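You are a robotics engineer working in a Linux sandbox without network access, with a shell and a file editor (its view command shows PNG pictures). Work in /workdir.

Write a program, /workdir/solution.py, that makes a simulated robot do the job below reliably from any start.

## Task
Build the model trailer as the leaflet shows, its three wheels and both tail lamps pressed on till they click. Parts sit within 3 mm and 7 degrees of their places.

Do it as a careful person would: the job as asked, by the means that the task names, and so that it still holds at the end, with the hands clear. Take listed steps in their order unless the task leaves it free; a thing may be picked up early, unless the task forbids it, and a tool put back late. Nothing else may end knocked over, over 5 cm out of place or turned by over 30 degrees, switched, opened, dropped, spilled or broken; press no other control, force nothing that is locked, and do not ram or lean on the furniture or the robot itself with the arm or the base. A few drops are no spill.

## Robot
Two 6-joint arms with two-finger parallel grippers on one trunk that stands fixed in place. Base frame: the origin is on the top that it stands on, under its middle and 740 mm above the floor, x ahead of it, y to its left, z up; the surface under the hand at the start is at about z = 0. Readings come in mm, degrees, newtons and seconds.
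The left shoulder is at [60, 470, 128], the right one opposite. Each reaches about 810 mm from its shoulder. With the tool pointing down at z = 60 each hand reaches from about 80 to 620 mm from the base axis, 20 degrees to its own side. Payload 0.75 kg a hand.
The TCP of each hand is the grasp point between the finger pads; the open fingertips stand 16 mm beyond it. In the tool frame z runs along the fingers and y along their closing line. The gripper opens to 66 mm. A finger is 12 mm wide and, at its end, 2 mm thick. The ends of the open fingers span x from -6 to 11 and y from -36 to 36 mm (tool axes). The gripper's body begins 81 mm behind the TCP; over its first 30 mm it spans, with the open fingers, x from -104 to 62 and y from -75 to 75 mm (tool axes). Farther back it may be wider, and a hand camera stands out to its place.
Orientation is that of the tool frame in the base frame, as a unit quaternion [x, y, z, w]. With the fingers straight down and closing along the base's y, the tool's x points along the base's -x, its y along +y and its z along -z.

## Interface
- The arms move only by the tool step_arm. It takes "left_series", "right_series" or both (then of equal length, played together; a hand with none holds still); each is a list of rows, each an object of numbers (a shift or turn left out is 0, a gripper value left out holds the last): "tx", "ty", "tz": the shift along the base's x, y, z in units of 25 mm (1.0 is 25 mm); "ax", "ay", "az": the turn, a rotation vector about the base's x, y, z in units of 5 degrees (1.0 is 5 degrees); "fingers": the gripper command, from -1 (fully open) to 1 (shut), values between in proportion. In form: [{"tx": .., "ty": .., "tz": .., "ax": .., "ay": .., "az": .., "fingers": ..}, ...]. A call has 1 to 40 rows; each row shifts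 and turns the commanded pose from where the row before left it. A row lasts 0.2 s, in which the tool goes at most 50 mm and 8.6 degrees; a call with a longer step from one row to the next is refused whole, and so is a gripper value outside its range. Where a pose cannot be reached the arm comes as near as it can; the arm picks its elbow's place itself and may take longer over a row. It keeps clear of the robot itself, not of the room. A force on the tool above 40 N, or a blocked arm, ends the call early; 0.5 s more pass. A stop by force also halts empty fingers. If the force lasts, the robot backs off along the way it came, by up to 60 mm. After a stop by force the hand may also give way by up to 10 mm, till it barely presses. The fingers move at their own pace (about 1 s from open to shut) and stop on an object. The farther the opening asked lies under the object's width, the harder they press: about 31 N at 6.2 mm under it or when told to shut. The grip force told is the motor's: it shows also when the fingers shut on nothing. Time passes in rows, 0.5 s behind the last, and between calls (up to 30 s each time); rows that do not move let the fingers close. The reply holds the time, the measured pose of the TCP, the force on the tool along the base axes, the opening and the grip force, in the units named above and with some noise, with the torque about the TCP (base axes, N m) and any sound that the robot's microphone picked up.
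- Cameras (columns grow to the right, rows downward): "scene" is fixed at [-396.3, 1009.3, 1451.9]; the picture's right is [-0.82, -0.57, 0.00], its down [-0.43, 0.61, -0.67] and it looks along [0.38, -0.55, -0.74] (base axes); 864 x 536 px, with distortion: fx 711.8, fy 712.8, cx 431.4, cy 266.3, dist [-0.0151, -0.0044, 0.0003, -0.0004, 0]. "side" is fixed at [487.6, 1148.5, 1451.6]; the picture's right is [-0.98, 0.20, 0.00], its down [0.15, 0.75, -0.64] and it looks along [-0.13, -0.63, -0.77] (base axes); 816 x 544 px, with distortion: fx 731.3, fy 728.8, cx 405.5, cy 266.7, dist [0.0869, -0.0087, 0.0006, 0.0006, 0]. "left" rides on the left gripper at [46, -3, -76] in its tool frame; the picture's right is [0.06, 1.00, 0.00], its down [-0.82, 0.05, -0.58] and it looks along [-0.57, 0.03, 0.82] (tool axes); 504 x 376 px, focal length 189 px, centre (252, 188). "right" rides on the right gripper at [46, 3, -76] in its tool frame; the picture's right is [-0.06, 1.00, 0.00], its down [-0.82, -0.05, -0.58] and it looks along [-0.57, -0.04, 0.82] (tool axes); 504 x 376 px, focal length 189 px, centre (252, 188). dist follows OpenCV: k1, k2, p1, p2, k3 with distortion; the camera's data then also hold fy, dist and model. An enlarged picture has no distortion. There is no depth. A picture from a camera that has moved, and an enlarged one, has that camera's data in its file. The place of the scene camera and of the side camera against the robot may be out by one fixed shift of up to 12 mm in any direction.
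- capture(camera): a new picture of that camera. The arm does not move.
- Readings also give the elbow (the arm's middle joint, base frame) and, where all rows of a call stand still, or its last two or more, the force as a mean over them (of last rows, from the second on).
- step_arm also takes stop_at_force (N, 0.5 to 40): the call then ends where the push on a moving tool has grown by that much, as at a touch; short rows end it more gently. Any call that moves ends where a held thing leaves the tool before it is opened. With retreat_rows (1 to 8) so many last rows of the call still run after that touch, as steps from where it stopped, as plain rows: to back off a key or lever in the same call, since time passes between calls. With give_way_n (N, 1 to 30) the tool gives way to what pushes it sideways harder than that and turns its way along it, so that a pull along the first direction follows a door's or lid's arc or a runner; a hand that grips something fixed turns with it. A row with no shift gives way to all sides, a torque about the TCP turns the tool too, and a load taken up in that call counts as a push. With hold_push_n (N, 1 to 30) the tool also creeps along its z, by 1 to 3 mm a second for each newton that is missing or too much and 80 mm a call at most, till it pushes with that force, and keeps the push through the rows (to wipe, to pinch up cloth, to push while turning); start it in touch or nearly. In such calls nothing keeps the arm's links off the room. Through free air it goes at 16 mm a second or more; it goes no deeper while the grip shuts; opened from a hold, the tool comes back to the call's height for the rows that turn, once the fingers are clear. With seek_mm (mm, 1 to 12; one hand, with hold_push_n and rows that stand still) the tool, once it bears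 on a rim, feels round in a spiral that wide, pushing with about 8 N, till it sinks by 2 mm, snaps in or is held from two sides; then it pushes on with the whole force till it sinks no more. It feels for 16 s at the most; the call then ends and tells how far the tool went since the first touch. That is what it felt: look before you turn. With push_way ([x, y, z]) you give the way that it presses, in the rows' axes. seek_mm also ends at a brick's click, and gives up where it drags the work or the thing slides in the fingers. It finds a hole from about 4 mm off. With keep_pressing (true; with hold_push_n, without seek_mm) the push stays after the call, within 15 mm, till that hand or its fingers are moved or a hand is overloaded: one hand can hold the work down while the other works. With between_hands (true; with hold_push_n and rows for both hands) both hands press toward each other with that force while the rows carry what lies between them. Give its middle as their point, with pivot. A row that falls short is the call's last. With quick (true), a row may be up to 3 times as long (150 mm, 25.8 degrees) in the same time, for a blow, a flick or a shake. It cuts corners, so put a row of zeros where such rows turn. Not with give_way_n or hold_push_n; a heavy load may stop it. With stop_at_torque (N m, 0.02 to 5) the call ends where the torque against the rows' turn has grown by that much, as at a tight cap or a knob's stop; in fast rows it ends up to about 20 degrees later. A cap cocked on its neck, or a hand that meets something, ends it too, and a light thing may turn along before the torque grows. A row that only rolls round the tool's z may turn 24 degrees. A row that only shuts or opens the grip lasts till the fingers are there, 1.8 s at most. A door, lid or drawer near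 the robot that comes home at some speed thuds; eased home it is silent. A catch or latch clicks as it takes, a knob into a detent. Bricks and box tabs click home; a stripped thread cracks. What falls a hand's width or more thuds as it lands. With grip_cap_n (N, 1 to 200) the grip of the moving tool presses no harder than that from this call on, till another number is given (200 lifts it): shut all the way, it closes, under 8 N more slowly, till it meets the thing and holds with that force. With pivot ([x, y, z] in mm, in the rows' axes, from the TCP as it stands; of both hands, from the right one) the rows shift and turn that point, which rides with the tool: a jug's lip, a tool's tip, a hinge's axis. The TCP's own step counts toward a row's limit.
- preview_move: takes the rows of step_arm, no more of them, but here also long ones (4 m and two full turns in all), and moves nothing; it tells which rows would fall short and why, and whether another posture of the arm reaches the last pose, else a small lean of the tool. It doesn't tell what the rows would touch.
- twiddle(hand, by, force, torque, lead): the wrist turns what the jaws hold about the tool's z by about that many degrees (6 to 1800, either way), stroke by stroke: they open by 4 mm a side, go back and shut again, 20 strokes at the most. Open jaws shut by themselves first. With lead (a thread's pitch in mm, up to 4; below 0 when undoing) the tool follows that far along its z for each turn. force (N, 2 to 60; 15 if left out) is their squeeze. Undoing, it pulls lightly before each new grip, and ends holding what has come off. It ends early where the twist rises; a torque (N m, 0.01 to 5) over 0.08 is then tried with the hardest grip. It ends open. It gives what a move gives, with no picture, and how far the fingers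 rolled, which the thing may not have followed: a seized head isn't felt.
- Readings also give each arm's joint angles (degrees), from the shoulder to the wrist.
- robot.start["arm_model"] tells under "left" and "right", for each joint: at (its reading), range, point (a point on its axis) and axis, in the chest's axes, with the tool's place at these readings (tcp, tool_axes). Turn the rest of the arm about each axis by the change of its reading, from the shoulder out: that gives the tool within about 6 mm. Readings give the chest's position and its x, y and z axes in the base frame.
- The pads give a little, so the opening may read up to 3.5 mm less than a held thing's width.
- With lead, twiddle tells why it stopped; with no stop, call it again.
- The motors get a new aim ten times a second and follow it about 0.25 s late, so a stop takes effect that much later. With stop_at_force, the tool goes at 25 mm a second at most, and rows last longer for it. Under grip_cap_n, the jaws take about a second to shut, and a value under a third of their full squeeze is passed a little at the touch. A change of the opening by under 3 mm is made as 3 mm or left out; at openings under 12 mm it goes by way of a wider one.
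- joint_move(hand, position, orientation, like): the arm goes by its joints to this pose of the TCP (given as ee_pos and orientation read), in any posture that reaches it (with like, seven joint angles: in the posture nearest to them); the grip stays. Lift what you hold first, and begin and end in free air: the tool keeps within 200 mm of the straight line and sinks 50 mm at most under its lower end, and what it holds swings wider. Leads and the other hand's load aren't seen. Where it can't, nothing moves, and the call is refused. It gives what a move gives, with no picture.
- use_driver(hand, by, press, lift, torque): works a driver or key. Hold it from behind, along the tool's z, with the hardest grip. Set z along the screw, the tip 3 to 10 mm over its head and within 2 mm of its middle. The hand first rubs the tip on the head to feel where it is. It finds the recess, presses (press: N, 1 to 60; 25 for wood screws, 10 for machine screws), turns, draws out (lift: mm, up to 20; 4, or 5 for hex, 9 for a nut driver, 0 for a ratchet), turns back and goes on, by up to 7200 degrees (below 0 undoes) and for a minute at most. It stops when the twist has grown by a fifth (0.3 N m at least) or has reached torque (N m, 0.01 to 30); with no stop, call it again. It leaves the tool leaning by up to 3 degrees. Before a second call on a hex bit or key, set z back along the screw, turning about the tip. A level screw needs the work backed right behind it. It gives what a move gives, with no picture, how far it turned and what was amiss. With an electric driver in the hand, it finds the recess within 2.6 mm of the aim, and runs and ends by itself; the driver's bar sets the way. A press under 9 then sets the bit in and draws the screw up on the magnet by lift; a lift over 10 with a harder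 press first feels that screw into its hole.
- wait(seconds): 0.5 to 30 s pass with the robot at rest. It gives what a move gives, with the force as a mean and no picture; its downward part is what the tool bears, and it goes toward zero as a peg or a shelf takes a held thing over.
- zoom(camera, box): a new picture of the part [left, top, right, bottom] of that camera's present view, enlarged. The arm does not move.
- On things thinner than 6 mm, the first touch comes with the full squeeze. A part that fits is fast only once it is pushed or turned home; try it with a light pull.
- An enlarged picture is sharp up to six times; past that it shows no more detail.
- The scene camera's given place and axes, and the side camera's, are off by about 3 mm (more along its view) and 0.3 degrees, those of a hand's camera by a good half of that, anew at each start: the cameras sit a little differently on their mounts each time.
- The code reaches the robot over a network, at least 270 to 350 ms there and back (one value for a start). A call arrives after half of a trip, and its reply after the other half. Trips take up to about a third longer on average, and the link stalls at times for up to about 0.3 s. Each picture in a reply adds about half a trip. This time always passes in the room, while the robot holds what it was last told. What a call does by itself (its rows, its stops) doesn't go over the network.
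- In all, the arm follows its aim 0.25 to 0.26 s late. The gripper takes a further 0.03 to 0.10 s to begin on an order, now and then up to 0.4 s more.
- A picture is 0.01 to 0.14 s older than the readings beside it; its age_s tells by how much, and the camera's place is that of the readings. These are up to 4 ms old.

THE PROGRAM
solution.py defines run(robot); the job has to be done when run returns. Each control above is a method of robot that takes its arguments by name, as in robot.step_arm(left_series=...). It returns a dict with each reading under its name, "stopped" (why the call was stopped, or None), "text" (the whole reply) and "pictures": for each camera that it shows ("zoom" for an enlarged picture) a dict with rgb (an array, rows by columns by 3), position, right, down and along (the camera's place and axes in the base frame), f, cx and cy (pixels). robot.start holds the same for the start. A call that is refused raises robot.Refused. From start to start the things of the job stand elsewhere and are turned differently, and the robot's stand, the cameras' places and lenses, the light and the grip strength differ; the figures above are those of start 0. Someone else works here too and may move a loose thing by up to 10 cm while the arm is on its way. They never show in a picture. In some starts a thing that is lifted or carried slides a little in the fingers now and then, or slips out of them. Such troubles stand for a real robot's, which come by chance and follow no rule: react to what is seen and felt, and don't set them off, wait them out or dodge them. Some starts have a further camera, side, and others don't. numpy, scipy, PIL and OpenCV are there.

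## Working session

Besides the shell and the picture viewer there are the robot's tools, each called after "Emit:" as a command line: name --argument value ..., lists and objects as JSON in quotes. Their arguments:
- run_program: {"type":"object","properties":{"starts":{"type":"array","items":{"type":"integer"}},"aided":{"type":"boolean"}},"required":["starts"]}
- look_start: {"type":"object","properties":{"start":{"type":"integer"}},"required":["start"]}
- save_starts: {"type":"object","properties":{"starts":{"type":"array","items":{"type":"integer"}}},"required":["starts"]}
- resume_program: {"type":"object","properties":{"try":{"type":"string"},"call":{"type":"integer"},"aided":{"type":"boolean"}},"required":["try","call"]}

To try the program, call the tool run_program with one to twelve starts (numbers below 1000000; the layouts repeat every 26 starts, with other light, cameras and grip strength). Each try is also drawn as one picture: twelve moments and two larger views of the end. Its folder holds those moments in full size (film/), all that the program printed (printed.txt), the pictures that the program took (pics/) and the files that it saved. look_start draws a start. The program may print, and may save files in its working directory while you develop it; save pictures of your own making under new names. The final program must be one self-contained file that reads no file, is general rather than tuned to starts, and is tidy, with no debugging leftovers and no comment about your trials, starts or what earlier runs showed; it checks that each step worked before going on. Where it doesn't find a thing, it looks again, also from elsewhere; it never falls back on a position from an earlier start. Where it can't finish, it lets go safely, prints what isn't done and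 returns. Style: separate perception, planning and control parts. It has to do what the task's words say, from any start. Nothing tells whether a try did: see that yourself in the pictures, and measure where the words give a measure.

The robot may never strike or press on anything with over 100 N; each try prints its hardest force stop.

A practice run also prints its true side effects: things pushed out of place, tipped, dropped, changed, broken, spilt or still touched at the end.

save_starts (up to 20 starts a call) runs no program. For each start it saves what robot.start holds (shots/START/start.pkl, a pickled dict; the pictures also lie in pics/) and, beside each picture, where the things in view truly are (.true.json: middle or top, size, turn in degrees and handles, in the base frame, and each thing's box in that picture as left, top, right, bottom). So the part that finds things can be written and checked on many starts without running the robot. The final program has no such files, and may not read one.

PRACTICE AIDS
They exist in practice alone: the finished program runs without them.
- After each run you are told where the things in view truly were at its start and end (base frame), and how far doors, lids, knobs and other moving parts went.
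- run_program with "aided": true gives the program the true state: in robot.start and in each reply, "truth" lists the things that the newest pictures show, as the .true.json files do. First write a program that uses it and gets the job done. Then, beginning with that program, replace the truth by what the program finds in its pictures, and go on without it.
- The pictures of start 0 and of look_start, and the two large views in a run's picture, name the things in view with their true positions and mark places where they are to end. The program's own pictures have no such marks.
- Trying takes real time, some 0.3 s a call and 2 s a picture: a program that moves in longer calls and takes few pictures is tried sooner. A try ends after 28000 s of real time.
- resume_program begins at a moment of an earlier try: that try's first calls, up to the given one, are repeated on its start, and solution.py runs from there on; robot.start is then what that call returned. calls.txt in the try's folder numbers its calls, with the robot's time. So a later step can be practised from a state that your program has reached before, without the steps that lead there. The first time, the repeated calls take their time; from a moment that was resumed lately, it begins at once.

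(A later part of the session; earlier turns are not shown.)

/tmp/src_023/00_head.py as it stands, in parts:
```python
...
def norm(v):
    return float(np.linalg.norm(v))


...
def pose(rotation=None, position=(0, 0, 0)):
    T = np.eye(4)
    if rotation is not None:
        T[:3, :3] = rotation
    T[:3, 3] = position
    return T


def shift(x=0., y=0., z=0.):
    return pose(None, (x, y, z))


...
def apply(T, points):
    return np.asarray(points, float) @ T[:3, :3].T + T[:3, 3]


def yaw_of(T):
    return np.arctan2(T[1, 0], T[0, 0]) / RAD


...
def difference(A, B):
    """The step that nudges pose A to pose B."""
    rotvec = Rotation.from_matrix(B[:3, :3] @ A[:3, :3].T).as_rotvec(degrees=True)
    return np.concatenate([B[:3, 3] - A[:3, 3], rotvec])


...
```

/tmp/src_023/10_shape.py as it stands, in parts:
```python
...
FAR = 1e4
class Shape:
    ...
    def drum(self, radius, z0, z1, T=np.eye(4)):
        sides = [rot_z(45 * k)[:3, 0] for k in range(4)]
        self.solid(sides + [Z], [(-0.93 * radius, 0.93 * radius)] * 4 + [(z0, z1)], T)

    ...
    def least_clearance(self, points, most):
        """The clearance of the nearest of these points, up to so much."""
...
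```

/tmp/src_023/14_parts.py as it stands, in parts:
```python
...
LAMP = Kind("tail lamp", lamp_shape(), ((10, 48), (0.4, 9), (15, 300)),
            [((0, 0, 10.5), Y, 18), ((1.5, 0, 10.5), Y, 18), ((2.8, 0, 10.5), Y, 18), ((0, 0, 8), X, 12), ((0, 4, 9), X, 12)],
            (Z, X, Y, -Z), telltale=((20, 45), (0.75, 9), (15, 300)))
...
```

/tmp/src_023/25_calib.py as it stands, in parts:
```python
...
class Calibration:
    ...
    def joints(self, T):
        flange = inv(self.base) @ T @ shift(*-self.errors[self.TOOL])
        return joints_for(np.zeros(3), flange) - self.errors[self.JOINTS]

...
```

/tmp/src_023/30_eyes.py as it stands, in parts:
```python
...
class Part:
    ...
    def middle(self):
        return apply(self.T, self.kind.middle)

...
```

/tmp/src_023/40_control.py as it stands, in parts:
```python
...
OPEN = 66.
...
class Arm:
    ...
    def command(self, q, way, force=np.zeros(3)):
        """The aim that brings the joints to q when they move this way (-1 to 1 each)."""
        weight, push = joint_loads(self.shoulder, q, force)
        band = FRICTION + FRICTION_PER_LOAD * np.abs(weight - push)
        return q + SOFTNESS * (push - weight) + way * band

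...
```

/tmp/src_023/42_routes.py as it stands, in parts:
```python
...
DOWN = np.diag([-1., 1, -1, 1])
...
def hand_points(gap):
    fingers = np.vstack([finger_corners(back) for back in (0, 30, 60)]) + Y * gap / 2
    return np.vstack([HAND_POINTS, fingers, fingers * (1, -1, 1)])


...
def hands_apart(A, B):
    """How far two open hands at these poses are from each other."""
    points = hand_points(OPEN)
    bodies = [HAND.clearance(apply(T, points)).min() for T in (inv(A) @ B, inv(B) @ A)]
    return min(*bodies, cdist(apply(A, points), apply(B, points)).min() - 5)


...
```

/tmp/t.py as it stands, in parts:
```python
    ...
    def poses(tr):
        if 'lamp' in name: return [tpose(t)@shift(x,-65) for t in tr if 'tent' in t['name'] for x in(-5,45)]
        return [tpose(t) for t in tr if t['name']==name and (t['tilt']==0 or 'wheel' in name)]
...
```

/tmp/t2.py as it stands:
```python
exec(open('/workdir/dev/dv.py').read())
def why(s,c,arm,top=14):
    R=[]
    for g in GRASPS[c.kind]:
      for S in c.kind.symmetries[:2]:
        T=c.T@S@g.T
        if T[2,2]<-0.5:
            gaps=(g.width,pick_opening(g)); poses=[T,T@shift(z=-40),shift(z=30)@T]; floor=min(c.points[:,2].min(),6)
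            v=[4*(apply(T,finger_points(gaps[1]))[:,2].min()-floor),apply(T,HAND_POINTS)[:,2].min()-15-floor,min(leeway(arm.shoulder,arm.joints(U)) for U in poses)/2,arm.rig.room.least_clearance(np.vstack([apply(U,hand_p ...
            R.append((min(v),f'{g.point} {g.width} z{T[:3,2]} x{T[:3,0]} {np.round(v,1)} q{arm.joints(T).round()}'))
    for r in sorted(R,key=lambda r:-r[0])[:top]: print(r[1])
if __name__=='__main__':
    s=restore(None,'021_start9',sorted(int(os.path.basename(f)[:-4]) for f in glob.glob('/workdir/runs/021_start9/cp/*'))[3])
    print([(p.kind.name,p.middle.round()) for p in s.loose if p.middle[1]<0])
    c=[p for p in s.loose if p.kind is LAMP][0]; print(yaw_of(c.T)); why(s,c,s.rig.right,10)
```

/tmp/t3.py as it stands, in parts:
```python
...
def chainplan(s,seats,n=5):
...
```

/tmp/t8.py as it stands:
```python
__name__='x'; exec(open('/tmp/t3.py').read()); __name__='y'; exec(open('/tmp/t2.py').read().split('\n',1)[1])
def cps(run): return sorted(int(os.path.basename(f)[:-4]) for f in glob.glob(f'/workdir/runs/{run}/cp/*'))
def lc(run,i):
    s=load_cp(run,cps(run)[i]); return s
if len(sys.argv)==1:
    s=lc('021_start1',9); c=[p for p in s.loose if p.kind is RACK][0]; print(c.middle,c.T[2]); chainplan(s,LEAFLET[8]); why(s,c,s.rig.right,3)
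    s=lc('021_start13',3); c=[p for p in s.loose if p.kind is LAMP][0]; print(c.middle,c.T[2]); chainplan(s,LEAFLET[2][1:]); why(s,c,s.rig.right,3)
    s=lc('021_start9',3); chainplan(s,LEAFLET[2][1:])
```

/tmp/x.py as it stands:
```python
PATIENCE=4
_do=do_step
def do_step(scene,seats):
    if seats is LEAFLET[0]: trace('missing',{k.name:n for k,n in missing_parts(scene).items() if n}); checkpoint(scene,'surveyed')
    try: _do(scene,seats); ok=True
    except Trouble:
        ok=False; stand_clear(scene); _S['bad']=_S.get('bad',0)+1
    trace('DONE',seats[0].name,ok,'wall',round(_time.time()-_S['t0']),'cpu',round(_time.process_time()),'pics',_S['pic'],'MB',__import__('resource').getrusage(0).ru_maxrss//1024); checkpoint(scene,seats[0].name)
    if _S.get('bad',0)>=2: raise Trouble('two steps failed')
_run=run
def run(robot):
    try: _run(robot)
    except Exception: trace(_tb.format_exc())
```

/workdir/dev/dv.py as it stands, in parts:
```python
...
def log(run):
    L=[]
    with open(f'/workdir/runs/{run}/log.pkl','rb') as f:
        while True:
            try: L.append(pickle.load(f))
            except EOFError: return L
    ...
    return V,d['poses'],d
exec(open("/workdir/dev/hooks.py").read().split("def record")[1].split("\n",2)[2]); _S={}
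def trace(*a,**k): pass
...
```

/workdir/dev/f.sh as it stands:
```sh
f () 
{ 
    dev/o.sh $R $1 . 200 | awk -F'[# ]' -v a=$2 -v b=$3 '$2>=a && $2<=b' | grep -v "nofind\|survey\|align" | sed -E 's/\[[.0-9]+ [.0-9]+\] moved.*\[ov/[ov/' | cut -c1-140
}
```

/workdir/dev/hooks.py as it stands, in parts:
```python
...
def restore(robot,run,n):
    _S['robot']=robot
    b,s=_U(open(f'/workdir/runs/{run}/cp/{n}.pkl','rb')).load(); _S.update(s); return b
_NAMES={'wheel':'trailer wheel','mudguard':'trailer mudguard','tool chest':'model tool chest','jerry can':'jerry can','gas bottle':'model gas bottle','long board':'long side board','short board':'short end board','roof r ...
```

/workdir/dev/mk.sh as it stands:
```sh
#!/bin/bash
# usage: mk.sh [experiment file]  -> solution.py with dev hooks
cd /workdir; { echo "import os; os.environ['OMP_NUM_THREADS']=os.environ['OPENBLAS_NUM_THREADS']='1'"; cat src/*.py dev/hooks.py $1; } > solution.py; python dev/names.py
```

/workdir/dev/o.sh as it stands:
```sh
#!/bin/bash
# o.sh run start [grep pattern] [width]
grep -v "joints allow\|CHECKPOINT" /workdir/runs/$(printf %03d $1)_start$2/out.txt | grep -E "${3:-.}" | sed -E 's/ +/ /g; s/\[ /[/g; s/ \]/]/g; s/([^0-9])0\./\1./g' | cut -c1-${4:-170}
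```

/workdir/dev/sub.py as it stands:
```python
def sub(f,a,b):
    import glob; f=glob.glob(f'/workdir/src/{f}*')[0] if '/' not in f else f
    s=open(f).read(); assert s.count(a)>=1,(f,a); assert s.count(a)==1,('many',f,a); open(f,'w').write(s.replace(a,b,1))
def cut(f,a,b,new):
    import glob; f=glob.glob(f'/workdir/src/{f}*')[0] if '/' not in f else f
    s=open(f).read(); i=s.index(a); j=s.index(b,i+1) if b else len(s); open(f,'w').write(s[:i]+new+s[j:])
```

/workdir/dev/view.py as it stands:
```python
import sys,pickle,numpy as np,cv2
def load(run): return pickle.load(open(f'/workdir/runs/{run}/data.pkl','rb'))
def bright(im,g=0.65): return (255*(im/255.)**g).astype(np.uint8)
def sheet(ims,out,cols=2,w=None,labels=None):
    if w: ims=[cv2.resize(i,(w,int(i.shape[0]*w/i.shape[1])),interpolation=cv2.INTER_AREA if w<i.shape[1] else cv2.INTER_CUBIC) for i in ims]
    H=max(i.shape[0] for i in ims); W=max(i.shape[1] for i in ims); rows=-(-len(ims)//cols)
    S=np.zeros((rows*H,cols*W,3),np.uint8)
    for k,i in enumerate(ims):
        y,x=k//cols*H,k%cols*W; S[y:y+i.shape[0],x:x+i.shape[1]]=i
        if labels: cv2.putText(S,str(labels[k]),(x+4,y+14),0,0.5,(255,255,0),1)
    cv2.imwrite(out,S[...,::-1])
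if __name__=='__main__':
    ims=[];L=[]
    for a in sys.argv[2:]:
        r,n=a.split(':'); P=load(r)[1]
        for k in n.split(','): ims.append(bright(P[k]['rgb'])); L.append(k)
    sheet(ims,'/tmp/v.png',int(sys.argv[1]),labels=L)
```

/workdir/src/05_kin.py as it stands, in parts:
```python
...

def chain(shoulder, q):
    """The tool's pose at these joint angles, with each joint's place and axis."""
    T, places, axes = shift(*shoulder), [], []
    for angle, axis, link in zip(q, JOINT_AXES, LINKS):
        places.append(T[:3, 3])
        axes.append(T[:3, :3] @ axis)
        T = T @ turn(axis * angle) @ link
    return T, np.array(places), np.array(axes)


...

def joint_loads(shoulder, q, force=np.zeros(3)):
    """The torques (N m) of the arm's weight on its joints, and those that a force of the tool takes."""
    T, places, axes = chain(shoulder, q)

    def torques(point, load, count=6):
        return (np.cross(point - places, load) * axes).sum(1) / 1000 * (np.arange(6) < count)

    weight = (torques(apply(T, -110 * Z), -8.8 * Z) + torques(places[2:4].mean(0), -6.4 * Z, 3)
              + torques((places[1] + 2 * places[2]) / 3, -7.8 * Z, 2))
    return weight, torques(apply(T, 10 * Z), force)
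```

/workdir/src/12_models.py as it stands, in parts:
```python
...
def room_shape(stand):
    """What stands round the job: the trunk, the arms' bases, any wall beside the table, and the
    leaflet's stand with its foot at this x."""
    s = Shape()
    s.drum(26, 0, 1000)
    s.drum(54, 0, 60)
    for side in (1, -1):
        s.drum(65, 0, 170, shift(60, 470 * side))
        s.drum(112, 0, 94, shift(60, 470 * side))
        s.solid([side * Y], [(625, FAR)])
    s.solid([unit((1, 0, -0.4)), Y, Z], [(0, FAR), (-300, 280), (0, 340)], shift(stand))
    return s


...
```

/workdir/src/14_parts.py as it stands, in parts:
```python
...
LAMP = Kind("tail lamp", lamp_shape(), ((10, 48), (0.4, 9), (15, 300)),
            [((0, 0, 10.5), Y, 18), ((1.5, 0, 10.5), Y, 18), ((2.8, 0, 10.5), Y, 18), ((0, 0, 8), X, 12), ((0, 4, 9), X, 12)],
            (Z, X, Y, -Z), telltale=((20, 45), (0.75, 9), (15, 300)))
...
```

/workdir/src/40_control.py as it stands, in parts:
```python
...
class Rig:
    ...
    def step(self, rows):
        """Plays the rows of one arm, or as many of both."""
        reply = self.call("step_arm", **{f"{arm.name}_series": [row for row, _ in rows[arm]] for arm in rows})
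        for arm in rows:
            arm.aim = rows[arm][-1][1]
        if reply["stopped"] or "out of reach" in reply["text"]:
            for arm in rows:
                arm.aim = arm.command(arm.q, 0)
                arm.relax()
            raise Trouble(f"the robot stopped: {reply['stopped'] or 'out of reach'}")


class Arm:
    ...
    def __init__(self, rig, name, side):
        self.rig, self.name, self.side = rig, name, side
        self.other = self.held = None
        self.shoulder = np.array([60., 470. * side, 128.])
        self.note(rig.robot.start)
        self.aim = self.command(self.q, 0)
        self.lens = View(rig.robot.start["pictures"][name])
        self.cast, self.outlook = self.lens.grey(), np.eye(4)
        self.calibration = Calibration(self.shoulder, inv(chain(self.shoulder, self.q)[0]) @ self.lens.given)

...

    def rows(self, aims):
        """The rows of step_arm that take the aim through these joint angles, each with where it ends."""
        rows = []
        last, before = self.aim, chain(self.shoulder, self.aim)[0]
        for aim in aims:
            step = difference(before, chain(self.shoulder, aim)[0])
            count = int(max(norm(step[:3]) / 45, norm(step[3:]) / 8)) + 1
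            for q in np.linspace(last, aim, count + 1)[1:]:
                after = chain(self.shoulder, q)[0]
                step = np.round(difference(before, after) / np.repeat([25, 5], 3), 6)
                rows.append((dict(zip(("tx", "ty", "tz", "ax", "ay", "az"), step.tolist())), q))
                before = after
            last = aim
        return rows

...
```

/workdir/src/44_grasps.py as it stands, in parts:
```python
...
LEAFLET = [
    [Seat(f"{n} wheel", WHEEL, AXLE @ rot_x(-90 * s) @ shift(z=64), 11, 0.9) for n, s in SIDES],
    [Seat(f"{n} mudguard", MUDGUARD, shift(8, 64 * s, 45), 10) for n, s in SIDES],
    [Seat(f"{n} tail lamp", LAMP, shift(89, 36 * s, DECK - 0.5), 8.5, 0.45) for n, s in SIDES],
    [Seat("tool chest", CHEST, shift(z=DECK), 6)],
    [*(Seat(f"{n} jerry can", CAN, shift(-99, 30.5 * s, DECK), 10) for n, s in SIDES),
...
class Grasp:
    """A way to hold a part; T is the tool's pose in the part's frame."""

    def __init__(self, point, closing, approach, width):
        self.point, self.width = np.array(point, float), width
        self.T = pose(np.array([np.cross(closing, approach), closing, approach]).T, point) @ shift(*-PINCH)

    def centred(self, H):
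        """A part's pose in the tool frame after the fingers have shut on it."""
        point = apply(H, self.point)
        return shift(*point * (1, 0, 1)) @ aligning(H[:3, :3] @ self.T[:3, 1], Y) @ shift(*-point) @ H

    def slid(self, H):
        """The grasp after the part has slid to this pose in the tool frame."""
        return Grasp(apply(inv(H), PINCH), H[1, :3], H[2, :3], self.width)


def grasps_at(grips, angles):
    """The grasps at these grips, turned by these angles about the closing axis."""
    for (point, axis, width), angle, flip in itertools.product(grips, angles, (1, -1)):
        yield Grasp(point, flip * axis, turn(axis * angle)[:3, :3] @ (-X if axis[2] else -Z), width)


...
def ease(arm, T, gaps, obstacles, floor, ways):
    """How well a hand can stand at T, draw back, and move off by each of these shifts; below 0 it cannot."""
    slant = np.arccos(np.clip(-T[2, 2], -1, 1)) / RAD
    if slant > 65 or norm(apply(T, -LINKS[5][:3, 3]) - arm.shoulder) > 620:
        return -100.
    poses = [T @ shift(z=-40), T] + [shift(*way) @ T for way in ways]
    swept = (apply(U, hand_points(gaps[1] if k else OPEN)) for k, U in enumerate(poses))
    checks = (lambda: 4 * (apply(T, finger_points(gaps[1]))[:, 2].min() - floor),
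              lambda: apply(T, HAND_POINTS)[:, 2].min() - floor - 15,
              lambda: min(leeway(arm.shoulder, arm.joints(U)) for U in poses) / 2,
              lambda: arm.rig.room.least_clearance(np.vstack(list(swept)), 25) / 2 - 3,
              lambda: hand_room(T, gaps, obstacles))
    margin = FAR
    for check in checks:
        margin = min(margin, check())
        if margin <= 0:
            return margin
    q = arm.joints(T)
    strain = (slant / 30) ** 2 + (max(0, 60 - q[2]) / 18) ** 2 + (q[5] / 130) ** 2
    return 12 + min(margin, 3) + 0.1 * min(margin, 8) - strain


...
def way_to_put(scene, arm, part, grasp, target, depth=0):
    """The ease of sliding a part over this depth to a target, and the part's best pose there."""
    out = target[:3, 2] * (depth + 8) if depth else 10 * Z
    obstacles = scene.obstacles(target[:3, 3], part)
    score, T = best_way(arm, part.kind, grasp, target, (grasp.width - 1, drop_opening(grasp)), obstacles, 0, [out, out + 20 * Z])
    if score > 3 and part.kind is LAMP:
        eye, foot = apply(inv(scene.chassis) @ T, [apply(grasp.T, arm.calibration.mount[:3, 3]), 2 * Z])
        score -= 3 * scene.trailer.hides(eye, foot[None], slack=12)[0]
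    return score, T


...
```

```bash
cd /workdir; cat > /tmp/e.py <<'EOF'
exec(open('/workdir/dev/sub.py').read())
sub('05','''

def chain(shoulder, q):''','''# Round-topped posts (x, y to either side, z, radius) about an arm's foot, which the robot keeps its hand out of.
GUARDS = np.array([(-14, 68, 64, 49), (41, 27, 54, 75)])


def chain(shoulder, q):''')
sub('05','''def joint_loads(''','''def guard_room(shoulder, points):
    """How far these points are from the guards of an arm's foot."""
    x, y, z = (points - shoulder * (1, 1, 0)).T[..., None]
    return (np.hypot(np.hypot(x - GUARDS[:, 0], abs(y) - GUARDS[:, 1]), np.maximum(z - GUARDS[:, 2], 0)) - GUARDS[:, 3]).min()


def joint_loads(''')
sub('12','s.drum(112, 0, 94,','s.drum(104, 0, 94,')
sub('44','''    """A way to hold a part; T is the tool's pose in the part's frame."""

    def __init__(self, point, closing, approach, width):
        self.point, self.width = np.array(point, float), width
''','''    """A way to hold a part; T is the tool's pose in the part's frame. A frail grasp,
    at the part's very edge, only serves to draw it out of a tight place."""

    def __init__(self, point, closing, approach, width, frailty=0.):
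        self.point, self.width, self.frailty = np.array(point, float), width, frailty
''')
sub('44','for (point, axis, width), angle','for (point, axis, *terms), angle')
sub('44','(-X if axis[2] else -Z), width)','(-X if axis[2] else -Z), *terms)')
sub('44','''    swept = (apply(U, hand_points(gaps[1] if k else OPEN)) for k, U in enumerate(poses))
''','''
    def swept(poses):
        return np.vstack([apply(U, hand_points(gaps[1] if k else OPEN)) for k, U in enumerate(poses)])

''')
sub('44','''least_clearance(np.vstack(list(swept)), 25) / 2 - 3,
''','''least_clearance(swept(poses), 25) / 2 - 3,
              lambda: guard_room(arm.shoulder, swept(map(arm.order_for, poses[:3]))) / 2,
''')
sub('44','''    return 12 + min(margin, 3) + 0.1 * min(margin, 8) - strain
''','''    return (12 + min(margin, 3) + 0.1 * min(margin, 8) - strain) * 0.6 ** sum(norm(difference(T, U)) < 20 for U in arm.stops)
''')
sub('44','''slack=12)[0]
    return score, T''','''slack=12)[0]
    return score - grasp.frailty * (FAR if depth else 1), T''')
sub('40','''                arm.aim = arm.command(arm.q, 0)
''','''                arm.stops.append(arm.tool)
                arm.aim = arm.command(arm.q, 0)
''')
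sub('40','''        self.other = self.held = None
''','''        self.other, self.held, self.stops = None, None, []
''')
sub('40','''    def rows(self, aims):''','''    def order_for(self, T):
        """The pose that the robot is told for the tool to be at T."""
        return chain(self.shoulder, self.command(self.joints(T), 0))[0]

    def rows(self, aims):''')
sub('14','''((0, 0, 8), X, 12), ((0, 4, 9), X, 12)],''','''((0, 0, 8), X, 12), ((0, 4, 9), X, 12),
             ((6.5, 0, 9), Y, 18, 2), ((8, 0, 9), Y, 18, 4), ((0, 9, 9), X, 12, 2), ((0, 11, 9), X, 12, 4)],''')
sub('/workdir/dev/hooks.py','''_S.update(s); return b''','''_S.update(s)
    for a in b.arms: a.stops=getattr(a,'stops',[])
    return b''')
EOF
python /tmp/e.py; dev/mk.sh /tmp/x.py; cat > /tmp/t12.py <<'EOF'
import sys; src=open('/tmp/t8.py').read().split('if len(sys.argv)')[0]; exec(src)
for run,i in (('022_start40',3),('023_start41',3),('023_start41',2),('023_start42',2),('023_start66',2),('023_start34',2)):
    s=lc(run,i); print(run,[(p.middle.round(),round(yaw_of(p.T))) for p in s.loose if p.kind is LAMP],difference(shift(180,-430,25)@DOWN,s.rig.right.order_for(shift(180,-430,25)@DOWN)))
    if i==2: s.loose.remove(max([p for p in s.loose if p.kind is LAMP],key=lambda p:norm(p.middle-s.rig.right.shoulder)*(1 if '41' not in run else -1)))
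    chainplan(s,LEAFLET[2][1:])
EOF
python /tmp/t12.py 2>&1 | cut -c1-200
```

```text
022_start40 [(array([ 175., -431.,   14.]), 89)] [ 7.63  3.26  1.74  0.77 -1.79 -2.05]
   tail lamp [ 175. -431.   14.] [ 0. -0.  1.] -> None right [0. 4. 9.] 12 [-0.38  0.01 -0.92] [-0.38  0.   -0.92] [ 210. -140.    0.] [0. 0. 1.] 42.8s
   tail lamp [ 210. -140.    8.] [0. 0. 1.] -> right tail lamp right [ 2.8  0.  10.5] 18 [ 0.    0.26 -0.97] [ 0.26 -0.   -0.97] [148. -15.  46.] [0. 0. 1.] 3.4s
023_start41 [(array([ 174., -433.,   13.]), -93)] [ 3.43  1.4   0.13  0.6  -1.11 -0.17]
   tail lamp [ 174. -433.   13.] [-0.  0.  1.] -> None right [0. 9. 9.] 12 [-0.38  0.02 -0.92] [-0.38  0.   -0.92] [ 180. -130.    0.] [0. 0. 1.] 46.8s
   tail lamp [ 180. -130.    8.] [0. 0. 1.] -> right tail lamp left [ 2.8  0.  10.5] 18 [-0.   -0.26 -0.97] [ 0.26 -0.01 -0.97] [152.  -3.  46.] [0. 0. 1.] 3.7s
023_start41 [(array([ 175., -432.,   14.]), 87), (array([ 177., -382.,   14.]), 87)] [ 3.43  1.4   0.13  0.6  -1.11 -0.17]
   tail lamp [ 177. -382.   14.] [ 0. -0.  1.] -> None right [0. 4. 9.] 12 [-0.26  0.01 -0.97] [-0.22 -0.13 -0.97] [ 180. -130.    0.] [0. 0. 1.] 50.0s
   tail lamp [ 180. -130.    8.] [0. 0. 1.] -> right tail lamp left [ 2.8  0.  10.5] 18 [ 0.13 -0.22 -0.97] [ 0.26 -0.01 -0.97] [153.  -0.  46.] [0. 0. 1.] 3.5s
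023_start42 [(array([ 220., -435.,   14.]), 90), (array([ 152., -380.,    8.]), 62)] [ 2.89  3.49  0.14  0.85 -1.15  0.56]
   tail lamp [ 152. -380.    8.] [0. 0. 1.] -> None right [ 2.8  0.  10.5] 18 [-0.18 -0.34 -0.92] [-0.38  0.   -0.92] [ 180. -130.    0.] [0. 0. 1.] 43.6s
   tail lamp [ 180. -130.    8.] [0. 0. 1.] -> right tail lamp right [ 2.8  0.  10.5] 18 [ 0.26 -0.   -0.97] [ 0.26  0.   -0.97] [155. -11.  46.] [0. 0. 1.] 2.9s
023_start66 [(array([ 176., -429.,   14.]), 89), (array([ 177., -379.,   14.]), 89)] [ 7.76  2.57  2.09  0.69 -1.72 -1.85]
   tail lamp [ 176. -429.   14.] [ 0. -0.  1.] -> None right [0. 4. 9.] 12 [-0.38  0.01 -0.92] [-0.38  0.   -0.92] [ 180. -130.    0.] [0. 0. 1.] 41.3s
   tail lamp [ 180. -130.    8.] [0. 0. 1.] -> right tail lamp left [ 2.8  0.  10.5] 18 [-0.   -0.26 -0.97] [ 0.26 -0.01 -0.97] [149.  -9.  46.] [0. 0. 1.] 3.0s
023_start34 [(array([ 185., -436.,   14.]), 90), (array([ 186., -486.,   14.]), 90)] [ 9.55  4.43  1.18  1.48 -2.65 -2.11]
   tail lamp [ 186. -486.   14.] [-0. -0.  1.] -> None right [0. 4. 9.] 12 [-0.38 -0.   -0.92] [-0.38  0.   -0.92] [ 180. -130.    0.] [0. 0. 1.] 44.6s
   tail lamp [ 180. -130.    8.] [0. 0. 1.] -> right tail lamp left [ 2.8  0.  10.5] 18 [-0.   -0.26 -0.97] [ 0.26 -0.01 -0.97] [156. -12.  46.] [0. 0. 1.] 2.9s
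```

```bash
cd /workdir; R=23; . dev/f.sh; f 66 420 445 | cut -c1-330; echo; f 61 385 425 | cut -c1-200; echo; f 61 935 1045 | cut -c1-200
```

```text
#420 732s gripped 11.10 12 miss [1.43 .44 .83] [-.76 .05 .31] moved [.3 .11 .39]
#427 754s === plan tail lamp right tail lamp left 37.28 18 [-.26 . -.97] [-85. 28. 82. 14. 69. -88.]
#430 765s refit tail lamp .90 [-2.33 -1.19 .2 -. -.01 .18] bottom .19 [ov122]
#433 769s refit tail lamp .95 [-.32 1.5 1.29 -.03 -. -.01] bottom 1.48 [ov123]
#436 776s gripped 17.20 18 miss [.1 .8 -1.2] [-.19 1.49 -.98] moved [.08 -.4 -.2]
#437 778s hold 14.61
#438 782s TEXT stopped in row 19 (right hand): the force on the tool passed its limit at 43 N (the readings are from after the stop) (hand o
#439 782s REFUSED joint_move was refused: it found no way there; nothing moved
#439 782s TROUBLE the robot stopped: stopped in row 19 (right hand): the force on the tool passed its limit at 43 N (the readings are from a
#441 784s REFUSED joint_move was refused: it found no way there; nothing moved

#386 658s gauge .87 off [1.36 -.1 1.48 -.35 -2.99 -.36] inhand [-.3 .09 -.58 -.11 -3.02 .07] [ov116]
#387 663s push 33 [-.5 -3.9 29.2] 17.20
#391 663s gauge .87 off [1.59 -.2 1.38 -.28 -4.05 -.32] inhand [-.47 -.06 -.42 -.07 -3.94 .09] [ov117]
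#400 673s inspect left tail lamp .92 off [-.21 -.11 1.23 .06 -.04 -.05] .93 [-.19 -.02 1.23 .54 -.26 -.1] [.94 .9] [ov118]
#400 673s TROUBLE no grasp takes the right tail lamp to its place
#412 705s track left .89 630 [-.09 1.28 -.17 -.03 .07 .08] [ov119]
#416 712s found tail lamp .97 [199.09 -530.37 13.59] [. -. 1.] [ov120]
#416 712s === plan tail lamp None right 37.77 18 [.13 . -.99] [69. 17. 109. 5. 60. 10.]
#418 735s refit tail lamp .95 [.71 -.45 -4.41 .47 -5.35 .78] bottom .85 [ov122]
#421 739s refit tail lamp .85 [-.8 -.19 -.07 -.47 5.32 -.57] bottom 1.50 [ov123]
#424 745s gripped 17.20 18 miss [1.35 1.24 .82] [-.19 .76 -.89] moved [.2 .01 .09]

#935 1516s refit short board .93 [-.35 .48 1.3 .04 -.07 .25] bottom 7.87 [ov221]
#937 1522s gripped 2.80 4 miss [-.37 -.39 .13] [-.37 -.39 .13] moved [.02 -.08 -1.1]
#938 1524s hold 15.79
#942 1532s track right .80 299 [.11 -.75 -.24 -.06 .09 .08] [ov222]
#946 1532s gauge .72 off [-1.31 -.77 45.38 -.23 -.11 -.06] inhand [-.37 .02 .48 .35 -.41 -.04] [ov223]
#946 1532s hold 15.79
#951 1538s gauge .77 off [-.8 .21 34.55 -.14 .73 .05] inhand [.07 -.07 -.53 .1 .52 -.1] [ov224]
#956 1542s gauge .74 off [-. -.45 33.63 -.52 -.18 -.14] inhand [-.2 -.05 .7 .12 -.77 .24] [ov225]
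#961 1550s gauge .77 off [-.01 -.27 26.41 -.57 .94 -.05] inhand [.24 -.01 -.27 .05 .37 -.09] [ov226]
#961 1550s ENTER rear end board 0 sunk 5.59 [.01 -.28 -.03]
#963 1558s push 2 [.2 -1.2 5.3] 2.80
#967 1558s gauge .77 off [4.43 .4 -4.11 .53 -6.41 -.28] inhand [-4.15 .47 4.01 -.41 -6.31 .49] [ov227]
#969 1563s TROUBLE the rear end board has missed its seat
#977 1581s track right .82 388 [-1.06 -.06 -.19 -.08 .04 .4] [ov228]
#978 1585s hold 15.74
#978 1585s hold 15.74
#982 1595s track right .79 305 [.62 -.02 -.08 -.08 .03 .05] [ov229]
#986 1595s gauge .68 off [-3.53 -3.67 50.49 .16 5.82 .84] inhand [3.43 -.25 -1.26 .02 5.22 -.46] [ov230]
#986 1595s hold 15.78
#991 1602s gauge .75 off [-.53 .21 34.59 -.03 .66 .1] inhand [.63 -.11 -.62 .15 .81 -.15] [ov231]
#996 1610s gauge .79 off [1.61 .19 24.33 -.08 -.74 -.47] inhand [-1.34 .27 1.16 -.36 -2.02 .33] [ov232]
#996 1610s ENTER rear end board 0 sunk 7.67 [-.38 .44 .16]
#998 1618s push 2 [-.5 3.8 3.2] 2.80
#1002 1618s gauge .63 off [.21 -.03 .39 .16 .12 .15] inhand [.48 -.11 -.47 .15 .35 .08] [ov233]
#1011 1630s inspect rear end board .79 off [-.07 -.04 .23 .04 -.13 .28] .80 [-.06 -.04 .26 .06 -.19 .32] [.84 .89] [ov234]
#1011 1630s DONE front end board True wall 2076 cpu 132 pics 571 MB 220
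#1011 1630s === plan roof rack roof rack right 39.45 10 [. . -1.] [68. 38. 58. 3. 83. -18.]
#1014 1642s refit roof rack .87 [1.71 1.33 1.06 .13 .05 -.08] bottom 16.02 [ov235]
#1017 1646s refit roof rack .87 [-.19 .03 .3 -.12 .04 -.04] bottom 16.22 [ov236]
#1019 1652s gripped 9.00 10 miss [-.21 -.4 .17] [-.21 -.4 .17] moved [-.4 -.39 -1.]
#1020 1654s TEXT stopped in row 7 (right hand): the held thing left the tool; the commanded pose is now the measured one 
#1021 1655s TROUBLE the robot stopped: stopped in row 7 (right hand): the held thing left the tool; the commanded pose is now the measured o
#1031 1673s track left .88 370 [-.68 .84 -.18 .08 .03 .17] [ov237]
#1035 1681s found roof rack .93 [467.03 -396.67 22.09] [-. . 1.] [ov238]
#1035 1681s === plan roof rack roof rack right 39.45 10 [. . -1.] [69. 38. 58. 3. 83. -18.]
#1037 1686s refit roof rack .85 [.67 -.15 .64 .02 .02 -.13] bottom 16.21 [ov240]
#1040 1690s refit roof rack .88 [-.14 -.16 .17 -.04 . -.04] bottom 16.33 [ov241]
#1043 1697s gripped 9.00 10 miss [1.13 1.99 1.44] [.01 .02 1.44] moved [-.46 .89 .34]
#1044 1699s hold 15.77
```

```bash
cd /workdir; cat dev/near.py; python dev/near.py 23 2>&1 | cut -c1-200; cat > /tmp/t21.py <<'EOF'
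exec(open('/workdir/dev/dv.py').read())
L={c[0]:c for c in log('023_start66')}
for k in (437,438):
    r=L[k][3]; A,B=[pose(Rotation.from_quat(r[n+'_orientation']).as_matrix(),r[n+'_ee_pos']) for n in ('left','right')]
    print(A[:3,3],A[:3,2],B[:3,3],B[:3,2],hands_apart(A,B),r['left_elbow'])
EOF
python /tmp/t21.py
```

```text
exec(open('/workdir/dev/dv.py').read())
def gapbetween(A,ga,B,gb):
    d=1e9
    for (A,ga),(B,gb) in (((A,ga),(B,gb)),((B,gb),(A,ga))):
        p=apply(inv(B)@A,np.vstack([HAND_POINTS,finger_points(round(ga))]))
        d=min(d,HAND.clearance(p).min(),cdist(p,np.vstack([HAND_POINTS,finger_points(round(gb))])).min())
    return d
for d in sorted(glob.glob(f'/workdir/runs/{int(sys.argv[1]):03d}_*')):
    run=os.path.basename(d); R=[]
    for k,tool,kw,r in log(run):
        R.append((gapbetween(readpose(r,'left'),r['left_finger_gap'],readpose(r,'right'),r['right_finger_gap']),k))
    out=[]
    for g,k in sorted(R):
        if all(abs(k-j)>40 for _,j in out) and len(out)<7: out.append((g,k))
    print(run,' '.join('%d@%d'%x for x in out))
023_start27 14@164 15@616 17@493 20@841 20@958 20@434 20@704
023_start34 19@958 20@158 23@415 25@668 27@896 28@256 28@719
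023_start39 12@656 16@897 17@174 20@955 22@541 22@257 25@477
023_start41 16@1010 19@600 22@190 24@969 27@656 27@295 27@698
023_start42 18@967 21@1008 24@916 24@562 26@259 27@672 27@493
023_start43 15@659 23@544 24@904 24@486 25@993 26@178 30@950
023_start44 24@168 26@622 26@898 28@718 28@961 29@537 30@851
023_start45 17@654 23@861 23@938 26@200 27@525 33@442 35@484
023_start61 10@957 13@711 15@916 16@617 17@1003 17@664 19@271
023_start63 19@624 20@845 25@535 26@170 27@897 30@476 31@945
023_start64 24@641 30@891 31@175 33@934 33@540 35@491 35@243
023_start66 -2@438 20@919 21@209 23@678 24@572 25@291 29@619
[ 178.4 -130.    51.3] [ 0.1  -0.25 -0.96] [ 301.3 -400.1  218.6] [ 0.01  0.01 -1.  ] 124.12900919346384 [106.0, 211.0, 285.1]
[ 164.8 -126.5   50.6] [ 0.08 -0.22 -0.97] [ 231.8 -223.1  206.6] [ 0.55  0.17 -0.82] -1.9819169139157822 [100.9, 211.1, 285.0]
```

```bash
cd /workdir; sed -n '/^class Fit/,$p' src/20_vision.py; sed -n '/def clearance/,/def hides/p' src/10_shape.py
```

```text
class Fit:
    """A fitted pose, the share of its visible edges that were found, and its certainty."""

    def __init__(self, T, support=0., count=0, information=np.zeros((6, 6)), outlines=()):
        self.T, self.support, self.count = T, support, count
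        self.information, self.outlines = information, outlines
        self.score = support * count / (count + 10)

    def unless(self, other, lead=0.08):
        """This fit, unless another is clearly better."""
        return other if other.score > self.score + lead else self


def share_found(found, sought):
    """The share of the edges that were found, from the second moments of their normals. It is
    less where those that run one way are missing, since the shape may then slide along the others."""
    share = np.trace(found) / np.trace(sought)
    found, sought = (M + (0.01 * np.trace(M) + 1e-9) * np.eye(3) for M in (found, sought))
    weakest = np.linalg.eigvals(np.linalg.solve(sought, found)).real.min()
    return min(share, (share + weakest) / 2 + 0.1)


def certainty(mm, degrees, axes=np.eye(4)):
    """The information matrix of a pose that may be off by so much along and about these axes."""
    sigma = np.concatenate([np.broadcast_to(mm, 3), np.broadcast_to(degrees, 3)]).astype(float)
    R = np.kron(np.eye(2), axes[:3, :3])
    return R @ np.diag(sigma ** -2) @ R.T


def fit_shape(shape, start, views, prior, reach=2., screens=(), anchor=None):
    """Moves a shape from start onto the edges that lie within reach (mm) in the views.
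    prior is the certainty that holds it to the anchor pose (by default to start)."""
    T = start
    anchor = start if anchor is None else anchor
    result = Fit(start)
    for mm in np.geomspace(reach, 0.4, 2 + (reach > 2.2) + (reach > 6.5)):
        outlines = [o for o in (Outline(shape, T, view, screens) for view in views) if len(o.places) > 3]
        if not outlines:
            return Fit(start)
        spans = []
        for o in outlines:
            distance = np.median((apply(T, o.places) - o.view.T[:3, 3]) @ o.view.T[:3, 2])
            scale = o.view.f / distance
            spans.append((max(1.2, 0.6 * mm * scale), max(0.7, 0.15 * scale)))
            o.measure(T, 2.2 * spans[-1][0] + 1)
        for stage in np.linspace(0, 1, 6):
            information, pull, tally = np.zeros((6, 6)), np.zeros(6), np.zeros((2, 3, 3))
            for o, (wide, narrow) in zip(outlines, spans):
                spread = max(narrow, wide * 0.4 ** stage)
                errors, trust = o.match(T, spread)
                slopes = o.slopes(T)
                weighted = slopes.T * (trust * o.weights / (2 * spread) ** 2)
                information += weighted @ slopes
                pull += weighted @ errors
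                across = unit(slopes[:, :3])
                counted = across.T * o.weights * o.plainness
                tally += counted * trust @ across, counted @ across
            no_spin = certainty(FAR, (FAR, FAR, 0.01 if shape.round else FAR), T)
            T = nudged(T, np.linalg.solve(information + prior + no_spin, pull + prior @ difference(T, anchor)))
        result = Fit(T, share_found(*tally) / shape.clarity, sum(len(o.places) for o in outlines), information, outlines)
    return result


def seek_shape(shape, start, views, prior, steps, good=0.8, screens=()):
    """The fit near start or, failing a good one, a clearly better one from start nudged by one of these steps."""
    best = near = fit_shape(shape, start, views, prior, 2.5, screens)
    for step in [np.zeros(6), *steps]:
        if best.support > good:
            break
        best = max(best, fit_shape(shape, nudged(start, step), views, prior, 6, screens), key=lambda f: f.score)
    return near.unless(best, 0.05)


def direction_bins(normals):
    return np.round(np.arctan2(normals[:, 1], normals[:, 0]) * 8 / np.pi).astype(int) % 8


def edge_maps(rgb, blur):
    """For eight directions, how near (within blur pixels) each pixel is to an edge across it."""
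    shrink = min(1., 1.5 / blur)
    tones = cv2.transform(100 * np.log(rgb + 25), TONES)
    if shrink < 1:
        tones = cv2.resize(tones, None, fx=shrink, fy=shrink, interpolation=cv2.INTER_AREA)
    gx, gy = (cv2.Sobel(tones, cv2.CV_32F, *order, scale=1 / 8) for order in ((1, 0), (0, 1)))
    xx, xy, yy = (cv2.transform(m, np.ones((1, 3), np.float32)) for m in (gx * gx, gx * gy, gy * gy))
    maps = []
    for angle in np.arange(8) * np.pi / 8:
        c, s = float(np.cos(angle)), float(np.sin(angle))
        power = np.maximum(c * c * xx + 2 * c * s * xy + s * s * yy, 0)
        clean = power / (power + 12 * np.maximum(xx + yy - power, 0) + 6)
        near = cv2.GaussianBlur(clean, (0, 0), 0.8)
        maps.append(near - 0.5 * cv2.blur(clean, (13, 13)))
    return np.stack(maps), shrink


def search_shape(shape, poses, view, shifts, blur, screens=(), best=3, most=250):
    """Tries each pose at each shift (mm) against the view; gives the best few with their scores."""
    maps, shrink = edge_maps(view.smooth, blur)
    found = []
    for T in poses:
        outline = Outline(shape, T, view, screens, most)
        if len(outline.places) < 8:
            continue
        bins = direction_bins(outline.pixels(T)[1])
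        pixels = view.project(apply(T, outline.places) + shifts[:, None])
        inside = view.shows(pixels, 1 / shrink)
        cells = np.where(inside[..., None], (pixels + 0.5) * shrink, 0).astype(int)
        weights = outline.weights * outline.plainness * np.where(outline.kinds == GROOVE, 0.3, 1)
        scores = (maps[bins, cells[..., 1], cells[..., 0]] * inside) @ weights / weights.sum()
        found.append((scores.max(), shift(*shifts[scores.argmax()]) @ T))
    return sorted(found, key=lambda f: -f[0])[:best]


def grid(reach, step, axes=(X, Y)):
    """Shifts on a square grid, within reach of no shift."""
    ticks = np.arange(-int(reach / step), int(reach / step) + 1) * step
    cells = np.array(list(itertools.product(ticks, repeat=len(axes)))) @ np.array(axes)
    return cells[np.linalg.norm(cells, axis=1) <= reach + 1e-6]


    def clearance(self, points, solids=slice(None)):
        """About how far each point lies outside the shape; below 0 inside."""
        along = self.normals[solids] @ np.transpose(points)
        return np.maximum(self.bounds[solids, :, :1] - along, along - self.bounds[solids, :, 1:]).max(1).min(0)

    def least_clearance(self, points, most):
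        """The clearance of the nearest of these points, up to so much."""
        lo, hi = points.min(0), points.max(0)
        middle, half = self.normals @ (lo + hi) / 2, np.abs(self.normals) @ (hi - lo) / 2
        near = (np.maximum(self.bounds[..., 0] - middle, middle - self.bounds[..., 1]) - half).max(1) < most
        return min(most, self.clearance(points, near).min()) if near.any() else most
```

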